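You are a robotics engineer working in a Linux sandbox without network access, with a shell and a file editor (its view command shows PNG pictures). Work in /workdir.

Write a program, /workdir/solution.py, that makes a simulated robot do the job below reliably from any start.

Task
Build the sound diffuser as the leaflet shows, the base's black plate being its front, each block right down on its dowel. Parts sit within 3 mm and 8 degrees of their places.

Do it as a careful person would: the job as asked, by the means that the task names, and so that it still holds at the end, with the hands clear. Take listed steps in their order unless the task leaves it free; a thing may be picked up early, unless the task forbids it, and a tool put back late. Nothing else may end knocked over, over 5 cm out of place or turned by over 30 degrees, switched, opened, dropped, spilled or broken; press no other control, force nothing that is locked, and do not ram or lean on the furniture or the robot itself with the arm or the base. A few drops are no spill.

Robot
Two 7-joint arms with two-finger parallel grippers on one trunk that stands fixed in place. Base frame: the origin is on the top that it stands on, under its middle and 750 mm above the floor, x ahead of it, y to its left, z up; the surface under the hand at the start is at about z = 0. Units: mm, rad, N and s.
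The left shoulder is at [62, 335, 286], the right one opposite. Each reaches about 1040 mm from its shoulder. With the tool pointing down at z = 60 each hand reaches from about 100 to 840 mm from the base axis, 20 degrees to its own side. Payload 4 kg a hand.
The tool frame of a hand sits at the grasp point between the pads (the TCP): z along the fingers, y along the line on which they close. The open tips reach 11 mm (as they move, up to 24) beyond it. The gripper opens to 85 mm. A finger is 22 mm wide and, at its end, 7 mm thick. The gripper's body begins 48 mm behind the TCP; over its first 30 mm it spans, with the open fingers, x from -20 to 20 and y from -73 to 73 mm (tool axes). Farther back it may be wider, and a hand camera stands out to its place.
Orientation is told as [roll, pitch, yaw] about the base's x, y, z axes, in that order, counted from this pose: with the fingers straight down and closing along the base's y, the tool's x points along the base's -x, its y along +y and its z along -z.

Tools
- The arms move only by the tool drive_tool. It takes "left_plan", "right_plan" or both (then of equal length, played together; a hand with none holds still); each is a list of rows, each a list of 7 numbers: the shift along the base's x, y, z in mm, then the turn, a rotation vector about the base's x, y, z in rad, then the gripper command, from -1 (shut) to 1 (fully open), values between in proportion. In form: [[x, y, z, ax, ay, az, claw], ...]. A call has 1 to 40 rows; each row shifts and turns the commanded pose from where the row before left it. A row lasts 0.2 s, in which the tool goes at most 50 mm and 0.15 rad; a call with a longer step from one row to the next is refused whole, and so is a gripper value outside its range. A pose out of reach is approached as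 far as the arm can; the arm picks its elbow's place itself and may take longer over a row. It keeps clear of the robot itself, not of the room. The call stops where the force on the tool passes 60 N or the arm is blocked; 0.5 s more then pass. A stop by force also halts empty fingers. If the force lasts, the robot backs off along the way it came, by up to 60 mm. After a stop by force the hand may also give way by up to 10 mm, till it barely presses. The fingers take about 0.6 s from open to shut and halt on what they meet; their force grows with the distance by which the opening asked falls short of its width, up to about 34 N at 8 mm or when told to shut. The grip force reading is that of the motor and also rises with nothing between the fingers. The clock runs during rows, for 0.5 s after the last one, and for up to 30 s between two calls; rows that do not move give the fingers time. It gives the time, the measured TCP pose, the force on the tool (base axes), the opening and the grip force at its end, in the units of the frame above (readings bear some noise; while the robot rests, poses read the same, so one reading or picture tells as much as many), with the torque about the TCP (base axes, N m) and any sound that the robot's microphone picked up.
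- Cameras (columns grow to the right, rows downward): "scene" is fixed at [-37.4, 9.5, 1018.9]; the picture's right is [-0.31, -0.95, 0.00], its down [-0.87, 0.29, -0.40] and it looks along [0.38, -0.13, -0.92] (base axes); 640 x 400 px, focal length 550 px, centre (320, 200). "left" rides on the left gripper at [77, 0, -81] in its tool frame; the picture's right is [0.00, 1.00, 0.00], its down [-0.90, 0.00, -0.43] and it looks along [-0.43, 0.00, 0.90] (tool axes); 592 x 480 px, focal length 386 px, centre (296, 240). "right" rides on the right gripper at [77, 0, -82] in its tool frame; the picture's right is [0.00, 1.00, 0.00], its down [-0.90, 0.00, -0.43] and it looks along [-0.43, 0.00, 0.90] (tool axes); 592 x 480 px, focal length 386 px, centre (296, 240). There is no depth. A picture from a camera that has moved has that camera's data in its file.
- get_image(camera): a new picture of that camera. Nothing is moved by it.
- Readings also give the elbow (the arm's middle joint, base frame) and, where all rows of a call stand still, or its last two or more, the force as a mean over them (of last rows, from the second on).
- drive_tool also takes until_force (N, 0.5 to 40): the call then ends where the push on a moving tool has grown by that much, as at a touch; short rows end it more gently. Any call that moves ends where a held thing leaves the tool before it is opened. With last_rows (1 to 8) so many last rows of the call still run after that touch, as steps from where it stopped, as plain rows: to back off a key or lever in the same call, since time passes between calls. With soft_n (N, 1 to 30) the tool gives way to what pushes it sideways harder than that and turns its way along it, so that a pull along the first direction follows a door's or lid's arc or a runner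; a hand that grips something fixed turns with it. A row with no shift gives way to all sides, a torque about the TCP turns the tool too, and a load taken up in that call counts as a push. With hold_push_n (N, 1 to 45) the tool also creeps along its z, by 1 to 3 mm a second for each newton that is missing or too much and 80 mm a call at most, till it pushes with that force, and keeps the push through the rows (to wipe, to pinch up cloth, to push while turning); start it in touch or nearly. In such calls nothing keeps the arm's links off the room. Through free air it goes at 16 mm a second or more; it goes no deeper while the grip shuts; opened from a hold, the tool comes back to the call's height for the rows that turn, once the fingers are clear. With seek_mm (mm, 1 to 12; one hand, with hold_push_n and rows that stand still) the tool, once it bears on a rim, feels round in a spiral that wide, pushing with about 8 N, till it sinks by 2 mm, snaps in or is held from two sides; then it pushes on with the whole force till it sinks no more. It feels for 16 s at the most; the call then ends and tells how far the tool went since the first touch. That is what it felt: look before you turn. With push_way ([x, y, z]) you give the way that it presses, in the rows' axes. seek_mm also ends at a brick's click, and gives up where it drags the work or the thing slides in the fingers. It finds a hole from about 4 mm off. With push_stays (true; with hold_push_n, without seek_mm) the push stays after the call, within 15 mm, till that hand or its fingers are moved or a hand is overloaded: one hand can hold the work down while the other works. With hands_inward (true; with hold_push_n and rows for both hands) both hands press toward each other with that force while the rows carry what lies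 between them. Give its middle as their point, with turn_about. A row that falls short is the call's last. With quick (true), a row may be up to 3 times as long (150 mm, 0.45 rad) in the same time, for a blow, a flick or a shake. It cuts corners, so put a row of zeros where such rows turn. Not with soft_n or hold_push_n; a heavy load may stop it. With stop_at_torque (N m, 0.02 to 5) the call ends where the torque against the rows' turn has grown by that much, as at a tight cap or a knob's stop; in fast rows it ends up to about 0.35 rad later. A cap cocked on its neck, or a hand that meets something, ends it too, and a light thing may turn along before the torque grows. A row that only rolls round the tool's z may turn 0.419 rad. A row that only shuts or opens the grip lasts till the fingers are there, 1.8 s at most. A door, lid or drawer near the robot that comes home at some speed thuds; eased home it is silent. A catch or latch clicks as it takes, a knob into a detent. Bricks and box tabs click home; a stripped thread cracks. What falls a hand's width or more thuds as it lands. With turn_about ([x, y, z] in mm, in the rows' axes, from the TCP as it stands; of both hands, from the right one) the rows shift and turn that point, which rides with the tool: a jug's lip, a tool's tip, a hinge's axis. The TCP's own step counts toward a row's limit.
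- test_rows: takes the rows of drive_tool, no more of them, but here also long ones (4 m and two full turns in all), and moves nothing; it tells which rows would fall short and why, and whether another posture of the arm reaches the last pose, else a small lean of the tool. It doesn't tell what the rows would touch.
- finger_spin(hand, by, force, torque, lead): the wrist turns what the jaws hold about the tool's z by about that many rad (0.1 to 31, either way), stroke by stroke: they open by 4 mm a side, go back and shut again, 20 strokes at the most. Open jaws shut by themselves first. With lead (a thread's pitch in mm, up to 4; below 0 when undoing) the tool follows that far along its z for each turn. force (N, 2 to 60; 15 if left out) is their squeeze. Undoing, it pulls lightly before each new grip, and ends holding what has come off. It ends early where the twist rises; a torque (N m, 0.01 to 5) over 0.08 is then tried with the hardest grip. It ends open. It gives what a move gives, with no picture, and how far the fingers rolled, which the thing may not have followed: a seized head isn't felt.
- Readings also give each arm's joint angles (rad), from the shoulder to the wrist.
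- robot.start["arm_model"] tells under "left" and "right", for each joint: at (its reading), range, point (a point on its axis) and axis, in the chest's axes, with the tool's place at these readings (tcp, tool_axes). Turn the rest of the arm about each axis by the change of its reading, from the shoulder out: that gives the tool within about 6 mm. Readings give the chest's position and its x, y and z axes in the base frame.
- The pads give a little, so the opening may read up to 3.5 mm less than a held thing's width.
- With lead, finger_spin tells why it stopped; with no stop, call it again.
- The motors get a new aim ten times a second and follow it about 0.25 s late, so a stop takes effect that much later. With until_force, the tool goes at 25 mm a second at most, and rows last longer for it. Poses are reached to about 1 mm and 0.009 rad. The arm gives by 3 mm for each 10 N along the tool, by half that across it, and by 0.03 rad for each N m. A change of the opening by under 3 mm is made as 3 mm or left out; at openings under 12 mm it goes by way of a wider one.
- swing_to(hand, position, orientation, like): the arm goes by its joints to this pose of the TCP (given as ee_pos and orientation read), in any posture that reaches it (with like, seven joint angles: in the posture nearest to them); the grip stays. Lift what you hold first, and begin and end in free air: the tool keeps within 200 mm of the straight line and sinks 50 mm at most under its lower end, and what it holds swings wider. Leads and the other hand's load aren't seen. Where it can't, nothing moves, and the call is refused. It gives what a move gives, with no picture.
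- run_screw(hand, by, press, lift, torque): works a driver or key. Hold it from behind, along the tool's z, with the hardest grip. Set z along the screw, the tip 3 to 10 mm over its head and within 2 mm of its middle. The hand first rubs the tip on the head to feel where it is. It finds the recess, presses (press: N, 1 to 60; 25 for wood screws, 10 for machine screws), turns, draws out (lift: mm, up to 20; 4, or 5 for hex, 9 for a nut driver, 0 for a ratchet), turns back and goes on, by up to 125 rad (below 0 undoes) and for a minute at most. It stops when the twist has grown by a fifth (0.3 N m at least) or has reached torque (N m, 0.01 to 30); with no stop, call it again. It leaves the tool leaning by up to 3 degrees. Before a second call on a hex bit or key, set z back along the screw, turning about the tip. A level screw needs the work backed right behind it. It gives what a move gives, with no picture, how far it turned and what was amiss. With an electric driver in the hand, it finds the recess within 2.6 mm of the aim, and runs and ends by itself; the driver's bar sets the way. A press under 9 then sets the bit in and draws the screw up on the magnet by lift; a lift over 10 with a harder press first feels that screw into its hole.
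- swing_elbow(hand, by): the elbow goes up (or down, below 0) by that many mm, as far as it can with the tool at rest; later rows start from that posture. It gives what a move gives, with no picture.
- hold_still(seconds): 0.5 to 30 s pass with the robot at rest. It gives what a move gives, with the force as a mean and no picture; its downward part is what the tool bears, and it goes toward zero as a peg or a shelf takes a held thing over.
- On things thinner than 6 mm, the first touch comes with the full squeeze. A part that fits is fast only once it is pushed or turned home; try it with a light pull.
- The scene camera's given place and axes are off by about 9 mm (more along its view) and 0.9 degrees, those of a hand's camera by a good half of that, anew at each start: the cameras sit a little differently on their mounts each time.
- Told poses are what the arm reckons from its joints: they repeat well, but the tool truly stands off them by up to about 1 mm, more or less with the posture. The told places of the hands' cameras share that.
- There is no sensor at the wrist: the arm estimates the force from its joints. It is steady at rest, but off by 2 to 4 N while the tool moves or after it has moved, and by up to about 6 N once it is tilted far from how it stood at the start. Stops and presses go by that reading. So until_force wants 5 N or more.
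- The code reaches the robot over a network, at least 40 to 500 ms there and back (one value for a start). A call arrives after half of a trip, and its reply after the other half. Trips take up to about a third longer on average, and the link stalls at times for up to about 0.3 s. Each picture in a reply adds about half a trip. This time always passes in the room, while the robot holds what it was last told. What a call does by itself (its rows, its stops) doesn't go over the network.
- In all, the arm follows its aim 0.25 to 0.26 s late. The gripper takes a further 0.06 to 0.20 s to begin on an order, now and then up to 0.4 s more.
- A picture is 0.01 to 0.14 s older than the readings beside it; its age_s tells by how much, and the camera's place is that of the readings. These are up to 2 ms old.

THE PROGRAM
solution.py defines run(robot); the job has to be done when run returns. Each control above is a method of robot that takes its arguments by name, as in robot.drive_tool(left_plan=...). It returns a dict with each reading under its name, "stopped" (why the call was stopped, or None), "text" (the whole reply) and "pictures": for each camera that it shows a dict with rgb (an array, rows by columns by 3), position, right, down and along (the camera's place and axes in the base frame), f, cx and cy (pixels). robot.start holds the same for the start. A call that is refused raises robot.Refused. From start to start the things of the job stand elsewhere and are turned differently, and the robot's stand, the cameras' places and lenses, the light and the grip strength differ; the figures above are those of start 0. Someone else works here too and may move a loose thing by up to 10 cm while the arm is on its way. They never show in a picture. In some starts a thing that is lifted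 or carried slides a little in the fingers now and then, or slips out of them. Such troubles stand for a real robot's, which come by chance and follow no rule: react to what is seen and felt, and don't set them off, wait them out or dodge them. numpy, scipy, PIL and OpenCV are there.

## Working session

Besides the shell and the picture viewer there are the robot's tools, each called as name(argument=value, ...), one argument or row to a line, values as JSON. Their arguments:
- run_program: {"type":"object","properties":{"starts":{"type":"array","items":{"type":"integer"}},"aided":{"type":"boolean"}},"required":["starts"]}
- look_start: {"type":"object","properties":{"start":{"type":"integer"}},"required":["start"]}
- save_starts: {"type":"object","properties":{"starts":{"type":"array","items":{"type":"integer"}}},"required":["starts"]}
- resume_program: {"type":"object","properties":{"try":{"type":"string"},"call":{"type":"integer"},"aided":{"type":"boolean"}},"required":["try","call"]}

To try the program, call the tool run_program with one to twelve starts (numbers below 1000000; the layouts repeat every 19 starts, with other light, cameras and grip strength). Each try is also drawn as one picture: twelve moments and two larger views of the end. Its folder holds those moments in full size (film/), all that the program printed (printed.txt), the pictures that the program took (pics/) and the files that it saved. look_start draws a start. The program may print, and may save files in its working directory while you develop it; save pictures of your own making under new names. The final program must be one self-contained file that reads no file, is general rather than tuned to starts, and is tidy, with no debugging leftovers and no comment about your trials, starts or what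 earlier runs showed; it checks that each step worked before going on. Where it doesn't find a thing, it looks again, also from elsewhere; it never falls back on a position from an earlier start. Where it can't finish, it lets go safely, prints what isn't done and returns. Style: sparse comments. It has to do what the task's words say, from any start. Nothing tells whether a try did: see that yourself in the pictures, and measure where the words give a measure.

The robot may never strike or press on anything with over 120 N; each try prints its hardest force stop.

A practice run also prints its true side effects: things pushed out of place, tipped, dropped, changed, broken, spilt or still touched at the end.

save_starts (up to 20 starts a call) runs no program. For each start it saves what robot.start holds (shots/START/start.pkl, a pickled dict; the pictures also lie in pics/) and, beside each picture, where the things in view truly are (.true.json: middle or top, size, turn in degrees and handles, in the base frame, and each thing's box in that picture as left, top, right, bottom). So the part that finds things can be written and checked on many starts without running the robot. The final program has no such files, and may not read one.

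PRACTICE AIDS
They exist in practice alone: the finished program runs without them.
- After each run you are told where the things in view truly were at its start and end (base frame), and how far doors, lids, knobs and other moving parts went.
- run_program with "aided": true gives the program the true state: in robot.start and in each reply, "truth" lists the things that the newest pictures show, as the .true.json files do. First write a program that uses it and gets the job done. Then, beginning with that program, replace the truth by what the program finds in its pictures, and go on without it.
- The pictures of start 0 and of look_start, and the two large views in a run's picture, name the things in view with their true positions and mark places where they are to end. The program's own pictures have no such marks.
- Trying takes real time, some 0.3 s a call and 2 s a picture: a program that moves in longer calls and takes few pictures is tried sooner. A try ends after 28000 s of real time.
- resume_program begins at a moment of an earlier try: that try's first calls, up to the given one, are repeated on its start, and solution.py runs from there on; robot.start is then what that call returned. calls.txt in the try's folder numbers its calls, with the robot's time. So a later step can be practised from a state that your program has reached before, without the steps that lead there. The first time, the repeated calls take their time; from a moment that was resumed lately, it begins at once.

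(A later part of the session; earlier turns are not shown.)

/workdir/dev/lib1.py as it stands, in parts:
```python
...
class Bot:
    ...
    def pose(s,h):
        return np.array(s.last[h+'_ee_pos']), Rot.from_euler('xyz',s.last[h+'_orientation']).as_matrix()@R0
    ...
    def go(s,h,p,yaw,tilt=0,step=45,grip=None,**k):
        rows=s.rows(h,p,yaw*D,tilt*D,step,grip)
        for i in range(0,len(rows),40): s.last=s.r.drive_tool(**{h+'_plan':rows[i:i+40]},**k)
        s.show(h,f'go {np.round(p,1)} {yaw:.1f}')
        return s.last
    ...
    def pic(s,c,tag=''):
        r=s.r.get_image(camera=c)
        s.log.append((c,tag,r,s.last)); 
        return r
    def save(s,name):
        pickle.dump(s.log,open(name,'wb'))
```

View /workdir/dev/v.png

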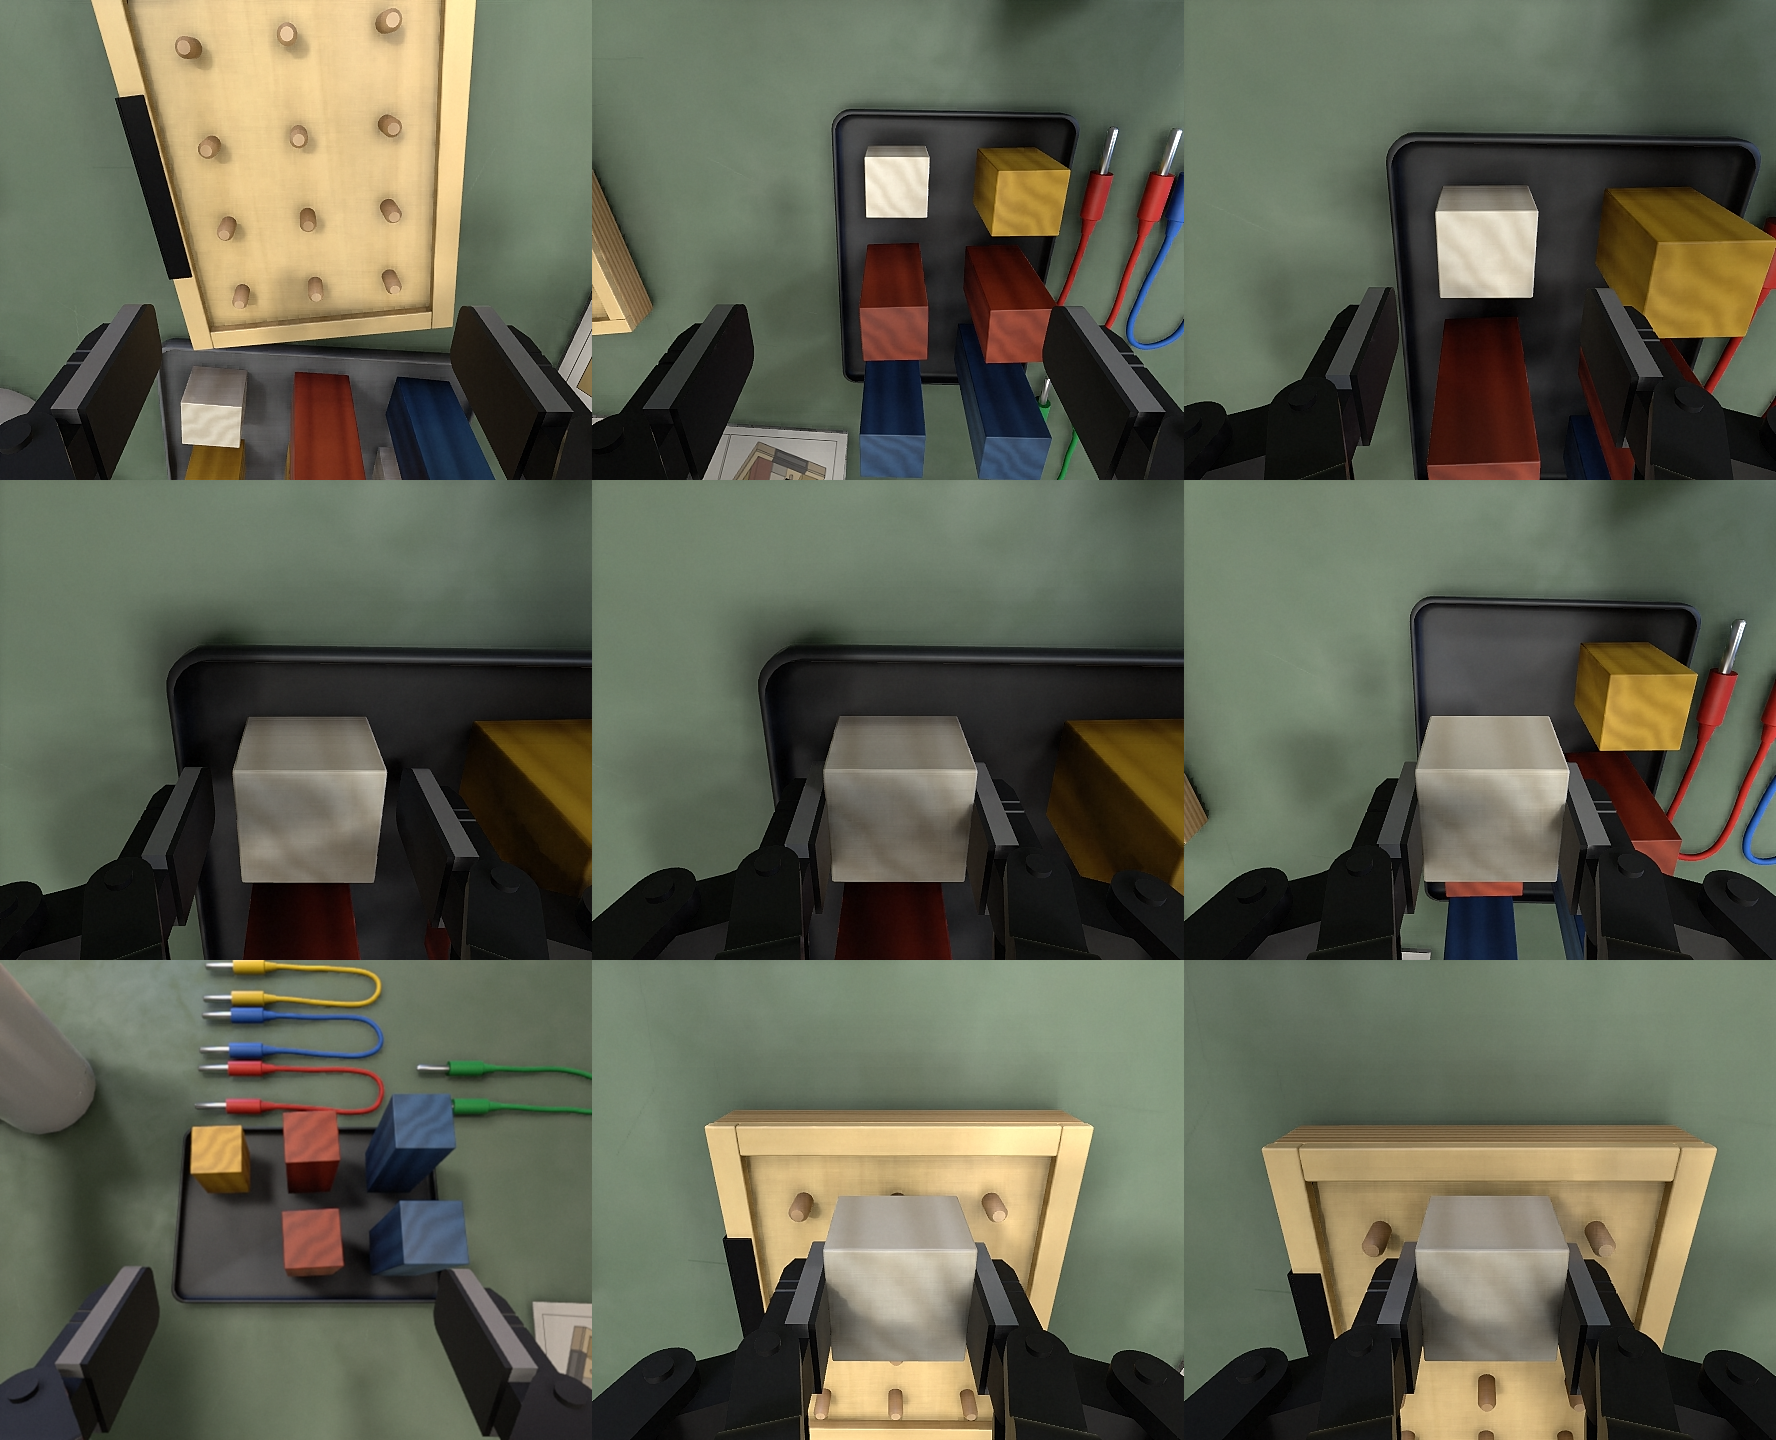

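```bash
cd /workdir; cat dev/lib1.py > solution.py; cat >> solution.py <<'EOF'
def run(robot):
    b=Bot(robot)
    b.go('left',(290,-110,150),90)
    def st(d,n,rep=1):
        p0,Ra=b.pose('left')
        for i in range(n):
            b.last=robot.drive_tool(left_plan=[[*d,1]]*rep)
            p,R=b.pose('left'); print(np.round(np.array(d)*(i+1)*rep,4),np.round(p-p0,1),np.round(Rot.from_matrix(R@Ra.T).as_rotvec(),3))
    st([0.2,0,0,0,0,0],14); st([-0.2,0,0,0,0,0],10)
    st([0,0.3,0,0,0,0],8)
    st([0,0,0,0.002,0,0],10)
    st([0,0,-3,0,0,0],10)
    st([0,0,10,0,0,0],6)
    st([20,0,0,0,0,0],4)
    st([0,0,0,0,0,0.1],6)
EOF
```

```text
(no output)
```

run_program(
  starts=[1],
)

```text
start 1: the program ran to its end; ended at 68 s after 69 calls; force stops 0; side effects: none; picture: runs/005_start1/film.png
truly, at the start (base frame, mm): diffuser base middle [287.0, -110.0, 21.0], turned -99.0 degrees; yellow block middle [239.0, 245.0, 32.0], turned -88.0 degrees; blue block middle [381.0, 245.0, 56.0], turned -90.0 degrees; white block middle [241.0, -281.0, 20.0], turned -92.0 degrees; red block middle [310.0, 245.0, 44.0], turned -87.0 degrees; white block middle [239.0, 173.0, 20.0], turned -89.0 degrees; red block middle [312.0, -282.0, 44.0], turned -91.0 degrees; blue block middle [383.0, -282.0, 56.0], turned -93.0 degrees; yellow block middle [241.0, -353.0, 32.0], turned -88.0 degrees; blue block middle [381.0, 173.0, 56.0], turned -90.0 degrees; yellow block middle [312.0, -354.0, 32.0], turned -92.0 degrees; red block middle [310.0, 173.0, 44.0], turned -87.0 degrees; white block middle [383.0, -354.0, 20.0], turned -89.0 degrees; white lead middle [335.0, -481.0, 4.0]; purple lead middle [334.0, -541.0, 4.0]; leaflet middle [595.0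, -55.0, 133.0], turned -89.0 degrees
truly, at the end (base frame, mm): diffuser base middle [287.0, -110.0, 21.0], turned -99.0 degrees; yellow block middle [239.0, 245.0, 32.0], turned -88.0 degrees; blue block middle [381.0, 245.0, 56.0], turned -90.0 degrees; white block middle [241.0, -281.0, 20.0], turned -92.0 degrees; red block middle [310.0, 245.0, 44.0], turned -87.0 degrees; white block middle [239.0, 173.0, 20.0], turned -89.0 degrees; red block middle [312.0, -282.0, 44.0], turned -91.0 degrees; blue block middle [383.0, -282.0, 56.0], turned -93.0 degrees; yellow block middle [241.0, -353.0, 32.0], turned -88.0 degrees; blue block middle [381.0, 173.0, 56.0], turned -90.0 degrees; yellow block middle [312.0, -354.0, 32.0], turned -92.0 degrees; red block middle [310.0, 173.0, 44.0], turned -87.0 degrees; white block middle [383.0, -354.0, 20.0], turned -89.0 degrees; leaflet middle [595.0, -55.0, 133.0], turned -89.0 degrees; grey block tray middle [312.0, -318.0, 6.0], turned -90.0 degrees; white lead middle [335.0, -481.0, 4.0]
-0.     0.002 -0.   ]
[0.  1.5 0.  0.  0.  0. ] [-0.8  1.8  0. ] [0. 0. 0.]
[0.  1.8 0.  0.  0.  0. ] [-0.7  1.7  0.1] [0. 0. 0.]
[0.  2.1 0.  0.  0.  0. ] [-0.7  1.7  0.1] [0. 0. 0.]
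[0.  2.4 0.  0.  0.  0. ] [ 0.   2.9 -0.3] [0. 0. 0.]
[0.    0.    0.    0.002 0.    0.   ] [-0.1 -0.1  0.1] [0. 0. 0.]
[0.    0.    0.    0.004 0.    0.   ] [-0.1 -0.1  0. ] [0. 0. 0.]
[0.    0.    0.    0.006 0.    0.   ] [-0.1 -0.1  0. ] [0. 0. 0.]
[0.    0.    0.    0.008 0.    0.   ] [-0.1 -0.3  0. ] [0.009 0.002 0.   ]
[0.   0.   0.   0.01 0.   0.  ] [ 0.2 -0.2  0.5] [0.007 0.002 0.   ]
[0.    0.    0.    0.012 0.    0.   ] [ 0.2 -0.1  0.4] [0.007 0.002 0.   ]
[0.    0.    0.    0.014 0.    0.   ] [ 0.1 -0.2  0.4] [0.007 0.002 0.   ]
[0.    0.    0.    0.016 0.    0.   ] [-0.4 -0.2 -0.2] [0.014 0.003 0.   ]
[0.    0.    0.    0.018 0.    0.   ] [-0.3  0.   0.2] [0.014 0.003 0.   ]
[0.   0.   0.   0.02 0.   0.  ] [-0.4  0.   0.2] [0.014 0.003 0.   ]
[ 0  0 -3  0  0  0] [ 0.1  0.  -3.2] [0. 0. 0.]
[ 0  0 -6  0  0  0] [ 0.2 -0.2 -5.7] [0. 0. 0.]
[ 0  0 -9  0  0  0] [ 0.1 -0.5 -9.6] [0.002 0.001 0.   ]
[  0   0 -12   0   0   0] [  0.1  -0.3 -12.4] [0. 0. 0.]
[  0   0 -15   0   0   0] [  0.2  -0.5 -14.6] [0. 0. 0.]
[  0   0 -18   0   0   0] [  0.2  -0.3 -17.7] [ 0.002  0.    -0.   ]
[  0   0 -21   0   0   0] [  0.2  -0.3 -20.7] [0. 0. 0.]
[  0   0 -24   0   0   0] [  0.3  -0.7 -24. ] [0. 0. 0.]
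[  0   0 -27   0   0   0] [ -0.4  -0.3 -27.3] [0.002 0.001 0.   ]
[  0   0 -30   0   0   0] [  0.2  -0.4 -30.2] [0.002 0.001 0.   ]
[ 0  0 10  0  0  0] [-0.3  0.4 10. ] [-0.002 -0.001 -0.   ]
[ 0  0 20  0  0  0] [-0.5  0.1 20.6] [-0.002 -0.001 -0.   ]
[ 0  0 30  0  0  0] [ 0.2 -0.3 30.6] [-0.004 -0.002 -0.   ]
[ 0  0 40  0  0  0] [-0.3  0.3 40.7] [-0.002 -0.002 -0.   ]
[ 0  0 50  0  0  0] [-0.4  0.8 51. ] [-0.002 -0.002 -0.   ]
[ 0  0 60  0  0  0] [-0.3 -0.2 60.8] [-0.002 -0.002 -0.   ]
[20  0  0  0  0  0] [20.4  0.1 -0.9] [-0.     0.002  0.   ]
[40  0  0  0  0  0] [40.1  0.5 -0.9] [-0.     0.002  0.   ]
[60  0  0  0  0  0] [59.5  0.6 -0.2] [-0.     0.002  0.   ]
[80  0  0  0  0  0] [80.   0.1 -1. ] [-0.     0.002  0.   ]
[0.  0.  0.  0.  0.  0.1] [0.2 0.3 0.2] [ 0.    -0.002  0.098]
[0.  0.  0.  0.  0.  0.2] [0.1 0.2 1.1] [0.    0.    0.202]
[0.  0.  0.  0.  0.  0.3] [0.  0.4 0. ] [0.002 0.    0.3  ]
[0.  0.  0.  0.  0.  0.4] [-0.1  0.3  0.1] [0.002 0.    0.401]
[0.  0.  0.  0.  0.  0.5] [-0.4 -0.4  1.2] [0.001 0.    0.499]
[0.  0.  0.  0.  0.  0.6] [0.1 0.4 0.9] [0.002 0.001 0.6  ]
```

```bash
cd /workdir; head -32 runs/005_start1/printed.txt; cat dev/lib1.py > solution.py; cat >> solution.py <<'EOF'
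def run(robot):
    b=Bot(robot)
    b.go('right',(400,-490,330),200)
    b.go('left',(410,-150,310),0); b.pic('left','leaf')
    for y in (-110,60,240):
        b.go('left',(290,y,300),90,-20); b.pic('left','survey')
    B=[t for t in robot.start['truth'] if t['name']=='diffuser base'][0]['centre']
    c=np.array([B[0],B[1],0.])
    for yaw,z,t in ((90,170,0),(180,170,0),(0,170,0)):
        b.go('left',c+[0,0,z],yaw,t); b.pic('left','base')
    b.go('left',(290,100,300),90)
    b.go('left',(380,480,320),160)
    for y in (-370,-200):
        b.go('right',(290,y,300),270,-20); b.pic('right','survey')
    for yaw,z,t in ((270,170,0),(180,170,0)):
        b.go('right',c+[0,0,z],yaw,t); b.pic('right','base')
    b.save('log.pkl')
EOF
python3 -c "
from scipy.spatial.transform import Rotation as Rot
import numpy as np
R=Rot.from_euler('y',-20,degrees=True).as_matrix()@np.diag([-1,1,-1]); print(R@[-.43,0,.9])
R=Rot.from_euler('y',20,degrees=True).as_matrix()@np.diag([-1,1,-1]); print(R@[-.43,0,.9])"; sed -i 's/,-20); b.pic/,20); b.pic/' solution.py; tail -16 solution.py
```

```text
left go [ 290 -110  150] 90.0 -> [290.2, -110.2, 150.2] [-0.004, -0.004, 1.574] None t 2.9 F [0.4, 0.9, -0.7] w 85.3 0.1 q [0.948, 0.611, -0.227, 1.559, 0.159, 0.991, 0.346] el [205.1, 138.0, 631.1]
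[0.2 0.  0.  0.  0.  0. ] [ 0.3 -0.1  0.4] [-0.004 -0.    -0.003]
[0.4 0.  0.  0.  0.  0. ] [ 0.3 -0.1  0.4] [-0.004 -0.    -0.003]
[0.6 0.  0.  0.  0.  0. ] [ 0.3 -0.1  0.4] [-0.004 -0.    -0.003]
[0.8 0.  0.  0.  0.  0. ] [ 0.3 -0.1  0.4] [-0.004 -0.    -0.003]
[1. 0. 0. 0. 0. 0.] [ 1.2 -0.7  0.4] [-0.004 -0.    -0.003]
[1.2 0.  0.  0.  0.  0. ] [ 1.1 -0.6  0.3] [-0.004 -0.    -0.003]
[1.4 0.  0.  0.  0.  0. ] [ 1.1 -0.6  0.3] [-0.004 -0.    -0.003]
[1.6 0.  0.  0.  0.  0. ] [ 1.1 -0.6  0.3] [-0.004 -0.    -0.003]
[1.8 0.  0.  0.  0.  0. ] [ 1.1 -0.6  0.3] [-0.004 -0.    -0.003]
[2. 0. 0. 0. 0. 0.] [ 2.6 -0.1  0.6] [-0.004 -0.    -0.003]
[2.2 0.  0.  0.  0.  0. ] [ 2.4 -0.2  0.5] [-0.004 -0.    -0.003]
[2.4 0.  0.  0.  0.  0. ] [ 2.4 -0.2  0.5] [-0.004 -0.    -0.003]
[2.6 0.  0.  0.  0.  0. ] [ 2.4 -0.2  0.5] [-0.004 -0.    -0.003]
[2.8 0.  0.  0.  0.  0. ] [ 2.4 -0.2  0.5] [-0.004 -0.    -0.003]
[-0.2  0.   0.   0.   0.   0. ] [0. 0. 0.] [0. 0. 0.]
[-0.4  0.   0.   0.   0.   0. ] [0. 0. 0.] [0. 0. 0.]
[-0.6  0.   0.   0.   0.   0. ] [0. 0. 0.] [0. 0. 0.]
[-0.8  0.   0.   0.   0.   0. ] [0. 0. 0.] [0. 0. 0.]
[-1.  0.  0.  0.  0.  0.] [0. 0. 0.] [0. 0. 0.]
[-1.2  0.   0.   0.   0.   0. ] [-1.5 -0.2 -0.3] [0. 0. 0.]
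[-1.4  0.   0.   0.   0.   0. ] [-1.3 -0.2 -0.3] [0. 0. 0.]
[-1.6  0.   0.   0.   0.   0. ] [-1.3 -0.2 -0.3] [0. 0. 0.]
[-1.8  0.   0.   0.   0.   0. ] [-1.3 -0.2 -0.3] [0. 0. 0.]
[-2.  0.  0.  0.  0.  0.] [-1.3 -0.2 -0.3] [0. 0. 0.]
[0.  0.3 0.  0.  0.  0. ] [0. 0. 0.] [0. 0. 0.]
[0.  0.6 0.  0.  0.  0. ] [-0.4  0.4 -0.3] [0. 0. 0.]
[0.  0.9 0.  0.  0.  0. ] [-0.4  0.4 -0.3] [0. 0. 0.]
[0.  1.2 0.  0.  0.  0. ] [ 0.2  1.2 -0.2] [-0.     0.002 -0.   ]
[0.  1.5 0.  0.  0.  0. ] [-0.8  1.8  0. ] [0. 0. 0.]
[0.  1.8 0.  0.  0.  0. ] [-0.7  1.7  0.1] [0. 0. 0.]
[0.  2.1 0.  0.  0.  0. ] [-0.7  1.7  0.1] [0. 0. 0.]
[ 0.71188596  0.         -0.6986547 ]
[ 0.0962497   0.         -0.99279202]
    b=Bot(robot)
    b.go('right',(400,-490,330),200)
    b.go('left',(410,-150,310),0); b.pic('left','leaf')
    for y in (-110,60,240):
        b.go('left',(290,y,300),90,20); b.pic('left','survey')
    B=[t for t in robot.start['truth'] if t['name']=='diffuser base'][0]['centre']
    c=np.array([B[0],B[1],0.])
    for yaw,z,t in ((90,170,0),(180,170,0),(0,170,0)):
        b.go('left',c+[0,0,z],yaw,t); b.pic('left','base')
    b.go('left',(290,100,300),90)
    b.go('left',(380,480,320),160)
    for y in (-370,-200):
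        b.go('right',(290,y,300),270,20); b.pic('right','survey')
    for yaw,z,t in ((270,170,0),(180,170,0)):
        b.go('right',c+[0,0,z],yaw,t); b.pic('right','base')
    b.save('log.pkl')
```

run_program(
  starts=[0,1,2,3,4,5,6,7,8,9,10,11],
  aided=true,
)

```text
start 0: the program ran to its end; ended at 54 s after 25 calls; force stops 0; side effects: none; picture: runs/006_start0/film.png
truly, at the start (base frame, mm): diffuser base middle [290.0, -121.0, 21.0], turned -83.0 degrees; yellow block middle [239.0, 245.0, 32.0], turned -88.0 degrees; blue block middle [381.0, 245.0, 56.0], turned -90.0 degrees; white block middle [233.0, -282.0, 20.0], turned -96.0 degrees; red block middle [310.0, 245.0, 44.0], turned -87.0 degrees; white block middle [239.0, 173.0, 20.0], turned -89.0 degrees; red block middle [304.0, -287.0, 44.0], turned -95.0 degrees; blue block middle [375.0, -292.0, 56.0], turned -97.0 degrees; yellow block middle [228.0, -354.0, 32.0], turned -92.0 degrees; blue block middle [381.0, 173.0, 56.0], turned -90.0 degrees; yellow block middle [299.0, -359.0, 32.0], turned -96.0 degrees; red block middle [310.0, 173.0, 44.0], turned -87.0 degrees; white block middle [370.0, -364.0, 20.0], turned -93.0 degrees; purple lead middle [334.0, -541.0, 4.0]; white lead middle [335.0, -481.0, 4.0]; orange lead middle [334.0, -601.0, 4.0]
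truly, at the end (base frame, mm): diffuser base middle [290.0, -121.0, 21.0], turned -83.0 degrees; yellow block middle [239.0, 245.0, 32.0], turned -88.0 degrees; blue block middle [381.0, 245.0, 56.0], turned -90.0 degrees; white block middle [233.0, -282.0, 20.0], turned -96.0 degrees; red block middle [310.0, 245.0, 44.0], turned -87.0 degrees; white block middle [239.0, 173.0, 20.0], turned -89.0 degrees; red block middle [304.0, -287.0, 44.0], turned -95.0 degrees; blue block middle [375.0, -292.0, 56.0], turned -97.0 degrees; yellow block middle [228.0, -354.0, 32.0], turned -92.0 degrees; blue block middle [381.0, 173.0, 56.0], turned -90.0 degrees; yellow block middle [299.0, -359.0, 32.0], turned -96.0 degrees; red block middle [310.0, 173.0, 44.0], turned -87.0 degrees; white block middle [370.0, -364.0, 20.0], turned -93.0 degrees; grey block tray middle [302.0, -323.0, 6.0], turned -94.0 degrees; leaflet middle [577.0, -83.0, 133.0], turned -94.0 degrees; yellow lead middle [334.0, 449.0, 4.0]
2 F [0.3, 1.2, -0.9] w 85.2 0.0 q [0.7, 0.808, -0.71, 0.764, 0.494, 1.689, 1.969] el [295.2, 141.1, 579.0]
left go [ 290 -110  300] 90.0 -> [289.5, -110.8, 300.3] [-0.004, 0.347, 1.571] None t 13.4 F [0.9, -0.6, 0.3] w 85.2 0.1 q [0.559, 0.309, -0.552, 1.623, -0.003, 0.946, 0.51] el [169.1, 269.0, 687.7]
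left go [290  60 300] 90.0 -> [289.4, 60.8, 300.0] [-0.002, 0.353, 1.572] None t 15.8 F [0.1, 1.5, 0.7] w 85.2 0.1 q [0.124, -0.017, -0.475, 1.965, -0.351, 1.012, 1.127] el [50.1, 337.0, 706.1]
left go [290 240 300] 90.0 -> [290.7, 239.2, 300.0] [0.0, 0.351, 1.569] None t 18.3 F [-2.7, 0.5, 0.4] w 85.2 0.1 q [-0.127, -0.148, -0.047, 2.08, -0.375, 1.26, 1.78] el [-3.2, 327.0, 702.0]
left go [ 290. -121.  170.] 90.0 -> [290.0, -120.2, 171.6] [0.007, -0.007, 1.571] None t 22.6 F [-0.2, 0.0, -0.8] w 85.2 0.2 q [0.874, 0.625, -0.365, 1.484, 0.234, 1.086, 0.284] el [221.1, 147.1, 629.0]
left go [ 290. -121.  170.] 180.0 -> [290.3, -121.8, 169.0] [-0.005, -0.002, 3.138] None t 27.2 F [0.6, 0.2, -0.6] w 85.2 0.1 q [1.119, 0.593, 0.033, 1.497, -0.021, 1.058, -1.077] el [167.8, 121.1, 635.0]
left go [ 290. -121.  170.] 0.0 -> [289.5, -121.4, 169.4] [-0.002, 0.003, 0.005] None t 33.2 F [1.0, 0.4, -1.1] w 85.2 0.1 q [0.668, 0.717, -0.752, 1.484, 0.511, 1.145, 1.627] el [279.1, 166.0, 606.1]
left go [290 100 300] 90.0 -> [290.1, 99.8, 300.5] [0.0, -0.002, 1.571] None t 37.2 F [0.0, -0.6, -1.6] w 85.2 0.1 q [0.321, 0.087, -0.499, 1.803, 0.045, 1.264, 0.738] el [94.0, 325.0, 705.0]
left go [380 480 320] 160.0 -> [379.8, 478.2, 319.9] [0.007, 0.002, 2.79] None t 40.6 F [-0.8, 1.1, -1.4] w 85.2 0.1 q [-0.311, 0.112, 0.15, 1.7, -0.024, 1.335, 0.817] el [103.9, 350.0, 704.0]
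right go [ 290 -370  300] 270.0 -> [290.2, -370.0, 300.2] [0.007, 0.349, -1.566] None t 43.8 F [-1.1, 1.8, -1.5] w 85.2 0.1 q [-0.398, -0.056, 0.166, 2.0, -0.291, 1.391, 2.218] el [37.0, -325.9, 706.0]
right go [ 290 -200  300] 270.0 -> [290.2, -199.7, 300.8] [-0.007, 0.344, -1.573] None t 46.2 F [0.1, 0.6, -1.4] w 85.2 0.1 q [-0.136, -0.143, -0.206, 2.068, -0.398, 1.223, 1.642] el [-2.0, -327.0, 702.0]
right go [ 290. -121.  170.] 270.0 -> [291.0, -120.7, 169.8] [-0.004, 0.0, -1.574] None t 48.9 F [-0.1, 0.5, -0.2] w 85.2 0.1 q [0.424, 0.229, -0.36, 2.122, 0.106, 0.81, 0.717] el [147.9, -297.0, 695.9]
right go [ 290. -121.  170.] 180.0 -> [289.3, -120.8, 169.9] [-0.002, 0.002, 3.14] None t 52.8 F [-1.1, 0.6, 0.6] w 85.2 0.2 q [0.661, 0.204, -0.087, 2.138, 0.026, 0.798, -0.766] el [130.0, -281.9, 698.1]

start 1: the program ran to its end; ended at 49 s after 25 calls; force stops 0; side effects: none; picture: runs/006_start1/film.png
truly, at the start (base frame, mm): diffuser base middle [287.0, -110.0, 21.0], turned -99.0 degrees; yellow block middle [239.0, 245.0, 32.0], turned -88.0 degrees; blue block middle [381.0, 245.0, 56.0], turned -90.0 degrees; white block middle [241.0, -281.0, 20.0], turned -92.0 degrees; red block middle [310.0, 245.0, 44.0], turned -87.0 degrees; white block middle [239.0, 173.0, 20.0], turned -89.0 degrees; red block middle [312.0, -282.0, 44.0], turned -91.0 degrees; blue block middle [383.0, -282.0, 56.0], turned -93.0 degrees; yellow block middle [241.0, -353.0, 32.0], turned -88.0 degrees; blue block middle [381.0, 173.0, 56.0], turned -90.0 degrees; yellow block middle [312.0, -354.0, 32.0], turned -92.0 degrees; red block middle [310.0, 173.0, 44.0], turned -87.0 degrees; white block middle [383.0, -354.0, 20.0], turned -89.0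 degrees; white lead middle [335.0, -481.0, 4.0]; purple lead middle [334.0, -541.0, 4.0]; leaflet middle [595.0, -55.0, 133.0], turned -89.0 degrees
truly, at the end (base frame, mm): diffuser base middle [287.0, -110.0, 21.0], turned -99.0 degrees; yellow block middle [239.0, 245.0, 32.0], turned -88.0 degrees; blue block middle [381.0, 245.0, 56.0], turned -90.0 degrees; white block middle [241.0, -281.0, 20.0], turned -92.0 degrees; red block middle [310.0, 245.0, 44.0], turned -87.0 degrees; white block middle [239.0, 173.0, 20.0], turned -89.0 degrees; red block middle [312.0, -282.0, 44.0], turned -91.0 degrees; blue block middle [383.0, -282.0, 56.0], turned -93.0 degrees; yellow block middle [241.0, -353.0, 32.0], turned -88.0 degrees; blue block middle [381.0, 173.0, 56.0], turned -90.0 degrees; yellow block middle [312.0, -354.0, 32.0], turned -92.0 degrees; red block middle [310.0, 173.0, 44.0], turned -87.0 degrees; white block middle [383.0, -354.0, 20.0], turned -89.0 degrees; grey block tray middle [312.0, -318.0, 6.0], turned -90.0 degrees; leaflet middle [595.0, -55.0, 133.0], turned -89.0 degrees; yellow lead middle [334.0, 449.0, 4.0]
0] None t 8.0 F [-1.0, 0.8, -1.9] w 85.3 0.1 q [0.745, 0.78, -0.553, 0.768, 0.38, 1.667, 2.019] el [279.8, 136.0, 587.1]
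left go [ 290 -110  300] 90.0 -> [289.6, -111.2, 298.3] [0.002, 0.349, 1.569] None t 12.7 F [-0.3, 0.9, -0.4] w 85.3 0.1 q [0.67, 0.291, -0.391, 1.63, -0.086, 0.942, 0.583] el [157.0, 260.9, 689.9]
left go [290  60 300] 90.0 -> [289.9, 60.5, 300.4] [0.0, 0.354, 1.571] None t 14.6 F [-0.4, 2.8, 0.7] w 85.3 0.0 q [0.302, -0.019, -0.298, 1.967, -0.351, 1.014, 1.129] el [52.1, 337.9, 706.1]
left go [290 240 300] 90.0 -> [289.1, 239.6, 300.1] [-0.003, 0.349, 1.576] None t 16.6 F [-0.4, 1.7, -0.2] w 85.3 0.0 q [0.047, -0.162, 0.101, 2.091, -0.351, 1.246, 1.737] el [-6.9, 339.0, 700.9]
left go [ 287. -110.  170.] 90.0 -> [288.3, -108.7, 170.2] [0.0, -0.005, 1.569] None t 20.3 F [-0.3, 0.8, -0.7] w 85.3 0.1 q [0.901, 0.592, -0.302, 1.534, 0.194, 1.051, 0.319] el [208.9, 151.1, 636.1]
left go [ 287. -110.  170.] 180.0 -> [286.7, -110.7, 169.3] [0.007, 0.0, -3.141] None t 24.4 F [-0.4, 1.4, 0.3] w 85.3 0.1 q [1.147, 0.562, 0.089, 1.553, -0.058, 1.023, -1.042] el [156.9, 127.0, 641.3]
left go [ 287. -110.  170.] 0.0 -> [286.9, -110.9, 169.5] [-0.007, -0.002, -0.002] None t 29.9 F [0.1, 0.6, -1.6] w 85.3 0.1 q [0.67, 0.677, -0.712, 1.534, 0.476, 1.101, 1.656] el [268.1, 174.0, 616.0]
left go [290 100 300] 90.0 -> [290.1, 100.9, 299.9] [0.002, 0.002, 1.571] None t 33.4 F [-0.3, 1.1, -2.0] w 85.3 0.2 q [0.358, 0.08, -0.45, 1.81, 0.033, 1.258, 0.754] el [90.9, 324.8, 705.0]
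left go [380 480 320] 160.0 -> [380.7, 478.8, 320.8] [0.0, -0.002, 2.794] None t 36.7 F [-0.4, 0.6, -1.0] w 85.3 0.0 q [-0.267, 0.112, 0.192, 1.696, -0.021, 1.337, 0.812] el [104.8, 348.0, 703.9]
right go [ 290 -370  300] 270.0 -> [289.7, -369.0, 299.7] [0.003, 0.349, -1.569] None t 39.8 F [3.4, 0.2, 1.6] w 85.3 0.0 q [-0.11, -0.07, 0.433, 2.011, -0.276, 1.382, 2.189] el [33.0, -333.1, 705.8]
right go [ 290 -200  300] 270.0 -> [290.6, -201.4, 300.2] [0.0, 0.352, -1.571] None t 42.4 F [0.8, 0.5, 1.0] w 85.3 0.0 q [0.133, -0.15, 0.038, 2.082, -0.372, 1.199, 1.611] el [-1.0, -344.0, 702.0]
right go [ 287. -110.  170.] 270.0 -> [287.3, -109.1, 169.6] [0.0, -0.003, -1.569] None t 44.7 F [1.5, 1.4, 0.7] w 85.3 0.1 q [0.688, 0.22, -0.096, 2.115, 0.031, 0.81, 0.77] el [134.0, -275.8, 697.0]
right go [ 287. -110.  170.] 180.0 -> [287.1, -110.6, 169.9] [0.0, 0.002, 3.138] None t 48.8 F [1.8, 1.1, -0.2] w 85.3 0.2 q [0.895, 0.209, 0.152, 2.128, -0.042, 0.805, -0.721] el [119.9, -263.9, 697.1]

start 2: the program ran to its end; ended at 40 s after 25 calls; force stops 0; side effects: none; picture: runs/006_start2/film.png
truly, at the start (base frame, mm): diffuser base middle [280.0, -115.0, 21.0], turned -90.0 degrees; yellow block middle [239.0, 245.0, 32.0], turned -88.0 degrees; blue block middle [381.0, 245.0, 56.0], turned -90.0 degrees; white block middle [234.0, -295.0, 20.0], turned -87.0 degrees; red block middle [310.0, 245.0, 44.0], turned -87.0 degrees; white block middle [239.0, 173.0, 20.0], turned -89.0 degrees; red block middle [305.0, -289.0, 44.0], turned -86.0 degrees; blue block middle [376.0, -282.0, 56.0], turned -88.0 degrees; yellow block middle [241.0, -367.0, 32.0], turned -83.0 degrees; blue block middle [381.0, 173.0, 56.0], turned -90.0 degrees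; yellow block middle [312.0, -360.0, 32.0], turned -87.0 degrees; red block middle [310.0, 173.0, 44.0], turned -87.0 degrees; white block middle [382.0, -354.0, 20.0], turned -84.0 degrees; leaflet middle [569.0, -88.0, 133.0], turned -95.0 degrees; purple lead middle [334.0, -541.0, 4.0]; orange lead middle [334.0, -601.0, 4.0]
truly, at the end (base frame, mm): diffuser base middle [280.0, -115.0, 21.0], turned -90.0 degrees; yellow block middle [239.0, 245.0, 32.0], turned -88.0 degrees; blue block middle [381.0, 245.0, 56.0], turned -90.0 degrees; white block middle [234.0, -295.0, 20.0], turned -87.0 degrees; red block middle [310.0, 245.0, 44.0], turned -87.0 degrees; white block middle [239.0, 173.0, 20.0], turned -89.0 degrees; red block middle [305.0, -289.0, 44.0], turned -86.0 degrees; blue block middle [376.0, -282.0, 56.0], turned -88.0 degrees; yellow block middle [241.0, -367.0, 32.0], turned -83.0 degrees; blue block middle [381.0, 173.0, 56.0], turned -90.0 degrees; yellow block middle [312.0, -360.0, 32.0], turned -87.0 degrees; red block middle [310.0, 173.0, 44.0], turned -87.0 degrees; white block middle [382.0, -354.0, 20.0], turned -84.0 degrees; grey block tray middle [308.0, -325.0, 6.0], turned -85.0 degrees; leaflet middle [569.0, -88.0, 133.0], turned -95.0 degrees; yellow lead middle [334.0, 449.0, 4.0]
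 None t 7.0 F [1.2, -0.2, -0.2] w 85.1 0.0 q [0.955, 0.728, 0.035, 0.784, -0.019, 1.632, 2.211] el [225.9, 105.1, 600.0]
left go [ 290 -110  300] 90.0 -> [290.8, -109.3, 300.1] [-0.002, 0.353, 1.574] None t 10.6 F [0.0, -1.2, -0.1] w 85.1 0.0 q [1.152, 0.257, 0.244, 1.653, -0.326, 0.976, 0.791] el [109.2, 234.1, 693.2]
left go [290  60 300] 90.0 -> [289.4, 60.2, 300.1] [0.0, 0.352, 1.566] None t 12.3 F [0.6, 0.3, 0.7] w 85.1 0.0 q [0.935, -0.035, 0.314, 1.983, -0.326, 1.007, 1.107] el [56.9, 344.0, 705.7]
left go [290 240 300] 90.0 -> [290.1, 239.8, 300.5] [0.0, 0.355, 1.573] None t 13.8 F [-0.5, -2.3, 1.1] w 85.1 0.0 q [0.798, -0.237, 0.702, 2.101, -0.216, 1.19, 1.539] el [-1.1, 403.0, 696.0]
left go [ 280. -115.  170.] 90.0 -> [279.8, -115.4, 169.0] [-0.001, -0.012, 1.572] None t 16.5 F [1.0, 0.7, 0.0] w 85.1 0.2 q [1.286, 0.581, 0.272, 1.536, -0.161, 1.058, 0.593] el [130.8, 108.0, 637.0]
left go [ 280. -115.  170.] 180.0 -> [280.5, -115.4, 170.1] [0.0, 0.003, -3.138] None t 19.5 F [1.1, -0.2, 0.6] w 85.1 0.0 q [1.513, 0.627, 0.658, 1.559, -0.412, 1.098, -0.763] el [80.9, 81.0, 624.1]
left go [ 280. -115.  170.] 0.0 -> [280.8, -114.6, 171.0] [0.0, -0.002, -0.005] None t 24.6 F [1.0, 0.6, 0.5] w 85.1 0.1 q [1.026, 0.574, -0.129, 1.536, 0.084, 1.037, 1.969] el [182.9, 138.0, 640.2]
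left go [290 100 300] 90.0 -> [289.2, 99.5, 299.9] [0.0, 0.0, 1.577] None t 27.7 F [1.7, 0.3, 0.2] w 85.1 0.2 q [0.941, 0.058, 0.168, 1.826, -0.01, 1.258, 0.794] el [79.0, 312.9, 705.9]
left go [380 480 320] 160.0 -> [380.6, 480.9, 319.2] [0.0, 0.002, 2.791] None t 30.3 F [0.7, 0.0, 0.5] w 85.1 0.0 q [0.328, 0.138, 0.895, 1.717, -0.112, 1.337, 0.939] el [122.2, 317.0, 702.0]
right go [ 290 -370  300] 270.0 -> [290.4, -370.5, 300.2] [-0.002, 0.346, -1.566] None t 33.1 F [-1.0, -0.5, -0.8] w 85.1 0.0 q [-0.503, -0.047, 0.058, 1.991, -0.29, 1.398, 2.217] el [39.9, -325.0, 706.1]
right go [ 290 -200  300] 270.0 -> [289.6, -199.6, 299.8] [-0.002, 0.347, -1.574] None t 34.8 F [-1.5, -1.4, -0.8] w 85.1 0.0 q [-0.311, -0.152, -0.347, 2.072, -0.424, 1.23, 1.681] el [-4.2, -314.8, 701.2]
right go [ 280. -115.  170.] 270.0 -> [279.6, -115.6, 169.3] [0.0, 0.005, -1.571] None t 37.0 F [-1.5, -0.9, -1.0] w 85.1 0.0 q [0.339, 0.232, -0.503, 2.138, 0.148, 0.801, 0.637] el [150.9, -304.1, 696.0]
right go [ 280. -115.  170.] 180.0 -> [280.2, -114.5, 170.7] [-0.002, 0.0, 3.14] None t 40.0 F [0.1, -0.1, 0.2] w 85.1 0.1 q [0.59, 0.206, -0.211, 2.138, 0.058, 0.803, -0.838] el [133.2, -288.1, 697.9]

start 3: the program ran to its end; ended at 44 s after 25 calls; force stops 0; side effects: none; picture: runs/006_start3/film.png
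truly, at the start (base frame, mm): diffuser base middle [199.0, -65.0, 21.0], turned -85.0 degrees; yellow block middle [189.0, 295.0, 32.0], turned -88.0 degrees; blue block middle [331.0, 295.0, 56.0], turned -90.0 degrees; white block middle [189.0, -247.0, 20.0], turned -84.0 degrees; red block middle [260.0, 295.0, 44.0], turned -87.0 degrees; white block middle [189.0, 223.0, 20.0], turned -89.0 degrees; red block middle [259.0, -237.0, 44.0], turned -83.0 degrees; blue block middle [329.0, -227.0, 56.0], turned -85.0 degrees; yellow block middle [199.0, -319.0, 32.0], turned -80.0 degrees; blue block middle [331.0, 223.0, 56.0], turned -90.0 degrees; yellow block middle [269.0, -309.0, 32.0], turned -84.0 degrees; red block middle [260.0, 223.0, 44.0], turned -87.0 degrees; white block middle [339.0, -298.0, 20.0], turned -81.0 degrees; leaflet middle [537.0, -34.0, 133.0], turned -87.0 degrees; white lead middle [285.0, -431.0, 4.0]; purple lead middle [284.0, -491.0, 4.0]
truly, at the end (base frame, mm): diffuser base middle [199.0, -65.0, 21.0], turned -85.0 degrees; yellow block middle [189.0, 295.0, 32.0], turned -88.0 degrees; blue block middle [331.0, 295.0, 56.0], turned -90.0 degrees; white block middle [189.0, -247.0, 20.0], turned -84.0 degrees; red block middle [260.0, 295.0, 44.0], turned -87.0 degrees; white block middle [189.0, 223.0, 20.0], turned -89.0 degrees; red block middle [259.0, -237.0, 44.0], turned -83.0 degrees; blue block middle [329.0, -227.0, 56.0], turned -85.0 degrees; yellow block middle [199.0, -319.0, 32.0], turned -80.0 degrees; blue block middle [331.0, 223.0, 56.0], turned -90.0 degrees; yellow block middle [269.0, -309.0, 32.0], turned -84.0 degrees; red block middle [260.0, 223.0, 44.0], turned -87.0 degrees; white block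 middle [339.0, -298.0, 20.0], turned -81.0 degrees; grey block tray middle [264.0, -273.0, 6.0], turned -82.0 degrees; green plug middle [402.0, 399.0, 7.0], turned -90.0 degrees; yellow lead middle [284.0, 499.0, 4.0]
 -0.002, 0.002] None t 7.5 F [1.4, 1.4, -0.6] w 85.2 0.0 q [0.806, 0.763, -0.382, 0.759, 0.265, 1.656, 2.073] el [263.9, 126.2, 592.0]
left go [ 290 -110  300] 90.0 -> [290.0, -109.4, 300.2] [0.0, 0.355, 1.571] None t 11.5 F [1.9, 2.6, -1.2] w 85.2 0.1 q [0.791, 0.267, -0.222, 1.641, -0.161, 0.946, 0.648] el [140.9, 256.0, 692.1]
left go [290  60 300] 90.0 -> [289.4, 60.4, 300.6] [-0.004, 0.349, 1.569] None t 13.4 F [1.0, 2.1, -0.9] w 85.2 0.2 q [0.487, -0.024, -0.127, 1.97, -0.337, 1.012, 1.11] el [52.8, 340.0, 706.0]
left go [290 240 300] 90.0 -> [290.0, 240.1, 299.3] [-0.005, 0.351, 1.569] None t 15.4 F [0.3, 0.9, -0.8] w 85.2 0.0 q [0.3, -0.173, 0.312, 2.098, -0.316, 1.223, 1.691] el [-5.0, 355.8, 701.0]
left go [199. -65. 170.] 90.0 -> [198.8, -65.4, 169.9] [0.004, -0.003, 1.573] None t 18.1 F [1.3, 1.6, 0.0] w 85.2 0.0 q [1.052, 0.435, -0.243, 1.798, 0.124, 0.929, 0.218] el [152.1, 180.0, 668.1]
left go [199. -65. 170.] 180.0 -> [200.0, -65.1, 169.6] [-0.002, -0.003, -3.136] None t 21.3 F [1.7, 1.8, -1.7] w 85.2 0.0 q [1.314, 0.417, 0.124, 1.812, -0.066, 0.922, -1.166] el [109.2, 166.1, 669.9]
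left go [199. -65. 170.] 0.0 -> [199.5, -64.9, 170.0] [0.0, -0.002, -0.01] None t 26.6 F [0.6, 2.1, -0.9] w 85.2 0.0 q [0.785, 0.499, -0.637, 1.794, 0.356, 0.963, 1.583] el [205.0, 195.1, 656.9]
left go [290 100 300] 90.0 -> [290.1, 100.2, 300.1] [0.0, 0.003, 1.573] None t 29.7 F [-0.3, 2.2, -1.3] w 85.2 0.0 q [0.473, 0.072, -0.326, 1.813, 0.021, 1.257, 0.763] el [88.1, 321.8, 706.0]
left go [380 480 320] 160.0 -> [380.1, 478.9, 319.2] [0.0, 0.0, 2.791] None t 33.1 F [-0.8, 1.5, 0.2] w 85.2 0.2 q [-0.166, 0.11, 0.309, 1.707, -0.035, 1.33, 0.833] el [107.2, 343.9, 704.2]
right go [ 290 -370  300] 270.0 -> [289.9, -369.5, 300.1] [0.0, 0.354, -1.571] None t 36.1 F [-0.8, 1.6, 0.0] w 85.2 0.0 q [-0.087, -0.066, 0.461, 2.007, -0.278, 1.389, 2.19] el [35.0, -334.0, 706.2]
right go [ 290 -200  300] 270.0 -> [289.0, -199.9, 299.8] [-0.001, 0.346, -1.571] None t 38.1 F [-0.7, 0.4, -0.4] w 85.2 0.0 q [0.159, -0.154, 0.049, 2.084, -0.363, 1.196, 1.59] el [-1.9, -345.0, 702.0]
right go [199. -65. 170.] 270.0 -> [198.8, -64.4, 170.1] [0.0, -0.002, -1.571] None t 40.5 F [-0.3, -0.2, 0.5] w 85.2 0.1 q [0.798, 0.199, -0.335, 2.157, 0.093, 0.799, 0.38] el [121.0, -276.0, 699.2]
right go [199. -65. 170.] 180.0 -> [199.9, -66.3, 169.9] [-0.004, 0.004, -3.142] None t 43.6 F [-0.1, 1.0, -0.3] w 85.2 0.0 q [0.998, 0.18, -0.094, 2.171, 0.026, 0.787, -1.108] el [105.0, -269.8, 700.0]

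start 4: the program ran to its end; ended at 48 s after 25 calls; force stops 0; side effects: none; picture: runs/006_start4/film.png
truly, at the start (base frame, mm): diffuser base middle [267.0, -118.0, 21.0], turned -92.0 degrees; yellow block middle [239.0, 245.0, 32.0], turned -88.0 degrees; blue block middle [381.0, 245.0, 56.0], turned -90.0 degrees; white block middle [202.0, -295.0, 20.0], turned -85.0 degrees; red block middle [310.0, 245.0, 44.0], turned -87.0 degrees; white block middle [239.0, 173.0, 20.0], turned -89.0 degrees; red block middle [272.0, -286.0, 44.0], turned -84.0 degrees; blue block middle [343.0, -277.0, 56.0], turned -86.0 degrees; yellow block middle [211.0, -366.0, 32.0], turned -81.0 degrees; blue block middle [381.0, 173.0, 56.0], turned -90.0 degrees; yellow block middle [281.0, -358.0, 32.0], turned -85.0 degrees; red block middle [310.0, 173.0, 44.0], turned -87.0 degrees; white block middle [352.0, -349.0, 20.0], turned -82.0 degrees; leaflet middle [583.0, -84.0, 133.0], turned -99.0 degrees; purple lead middle [334.0, -541.0, 4.0]; white lead middle [335.0, -481.0, 4.0]
truly, at the end (base frame, mm): diffuser base middle [267.0, -118.0, 21.0], turned -92.0 degrees; yellow block middle [239.0, 245.0, 32.0], turned -88.0 degrees; blue block middle [381.0, 245.0, 56.0], turned -90.0 degrees; white block middle [202.0, -295.0, 20.0], turned -85.0 degrees; red block middle [310.0, 245.0, 44.0], turned -87.0 degrees; white block middle [239.0, 173.0, 20.0], turned -89.0 degrees; red block middle [272.0, -286.0, 44.0], turned -84.0 degrees; blue block middle [343.0, -277.0, 56.0], turned -86.0 degrees; yellow block middle [211.0, -366.0, 32.0], turned -81.0 degrees; blue block middle [381.0, 173.0, 56.0], turned -90.0 degrees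; yellow block middle [281.0, -358.0, 32.0], turned -85.0 degrees; red block middle [310.0, 173.0, 44.0], turned -87.0 degrees; white block middle [352.0, -349.0, 20.0], turned -82.0 degrees; grey block tray middle [277.0, -322.0, 6.0], turned -83.0 degrees; leaflet middle [583.0, -84.0, 133.0], turned -99.0 degrees; green plug middle [452.0, 349.0, 7.0], turned -90.0 degrees
3 F [2.7, 1.3, 1.7] w 85.2 0.1 q [0.937, 0.728, -0.01, 0.782, 0.01, 1.632, 2.197] el [230.1, 107.7, 600.0]
left go [ 290 -110  300] 90.0 -> [289.5, -109.4, 300.1] [0.002, 0.351, 1.572] None t 11.4 F [1.3, -1.2, -0.7] w 85.2 0.0 q [1.112, 0.257, 0.192, 1.648, -0.309, 0.977, 0.777] el [113.1, 236.0, 693.1]
left go [290  60 300] 90.0 -> [290.8, 59.6, 300.2] [0.001, 0.351, 1.569] None t 14.2 F [-1.4, 0.4, 0.0] w 85.2 0.1 q [0.883, -0.03, 0.265, 1.976, -0.328, 1.012, 1.105] el [58.3, 341.9, 706.0]
left go [290 240 300] 90.0 -> [289.1, 240.3, 300.4] [-0.002, 0.356, 1.569] None t 16.5 F [1.2, -2.8, 1.1] w 85.2 0.1 q [0.749, -0.23, 0.668, 2.103, -0.23, 1.196, 1.562] el [-3.1, 398.0, 696.0]
left go [ 267. -118.  170.] 90.0 -> [267.3, -116.9, 169.6] [-0.003, -0.009, 1.569] None t 20.5 F [0.2, 1.8, 1.0] w 85.2 0.1 q [1.265, 0.567, 0.202, 1.552, -0.117, 1.042, 0.538] el [133.0, 115.0, 640.0]
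left go [ 267. -118.  170.] 180.0 -> [266.7, -117.9, 170.2] [0.0, -0.003, -3.136] None t 23.9 F [0.4, 0.1, 0.6] w 85.2 0.1 q [1.497, 0.607, 0.586, 1.566, -0.368, 1.084, -0.824] el [84.1, 88.1, 630.1]
left go [ 267. -118.  170.] 0.0 -> [267.5, -118.6, 170.3] [-0.001, 0.0, -0.003] None t 29.6 F [0.7, 0.8, 0.5] w 85.2 0.1 q [0.991, 0.578, -0.225, 1.543, 0.141, 1.035, 1.89] el [189.9, 142.2, 639.2]
left go [290 100 300] 90.0 -> [289.2, 101.1, 300.4] [-0.003, 0.004, 1.571] None t 33.4 F [0.9, -0.3, 1.5] w 85.2 0.1 q [0.885, 0.052, 0.11, 1.831, -0.007, 1.255, 0.798] el [78.0, 316.1, 706.0]
left go [380 480 320] 160.0 -> [380.2, 478.6, 319.4] [0.002, -0.004, 2.792] None t 36.7 F [0.5, -0.1, 0.1] w 85.2 0.0 q [0.257, 0.129, 0.799, 1.716, -0.094, 1.34, 0.909] el [119.1, 322.0, 702.2]
right go [ 290 -370  300] 270.0 -> [290.0, -369.3, 299.8] [-0.004, 0.344, -1.572] None t 39.8 F [1.0, 0.3, 1.2] w 85.2 0.0 q [-0.421, -0.054, 0.133, 1.998, -0.286, 1.391, 2.201] el [38.0, -326.0, 706.1]
right go [ 290 -200  300] 270.0 -> [289.6, -199.8, 299.8] [0.002, 0.344, -1.574] None t 42.0 F [-1.5, -0.6, -0.1] w 85.2 0.1 q [-0.164, -0.152, -0.227, 2.077, -0.403, 1.216, 1.649] el [-5.0, -325.1, 702.1]
right go [ 267. -118.  170.] 270.0 -> [266.9, -118.2, 170.0] [-0.004, 0.004, -1.566] None t 44.4 F [-1.4, -0.4, 0.2] w 85.2 0.1 q [0.374, 0.208, -0.48, 2.164, 0.126, 0.798, 0.644] el [139.9, -305.0, 697.8]
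right go [ 267. -118.  170.] 180.0 -> [267.0, -118.7, 169.9] [0.002, 0.004, 3.133] None t 47.9 F [-0.5, 0.2, -0.1] w 85.2 0.0 q [0.613, 0.182, -0.209, 2.173, 0.059, 0.791, -0.869] el [124.0, -291.9, 700.1]

start 5: the program ran to its end; ended at 46 s after 25 calls; force stops 0; side effects: none; picture: runs/006_start5/film.png
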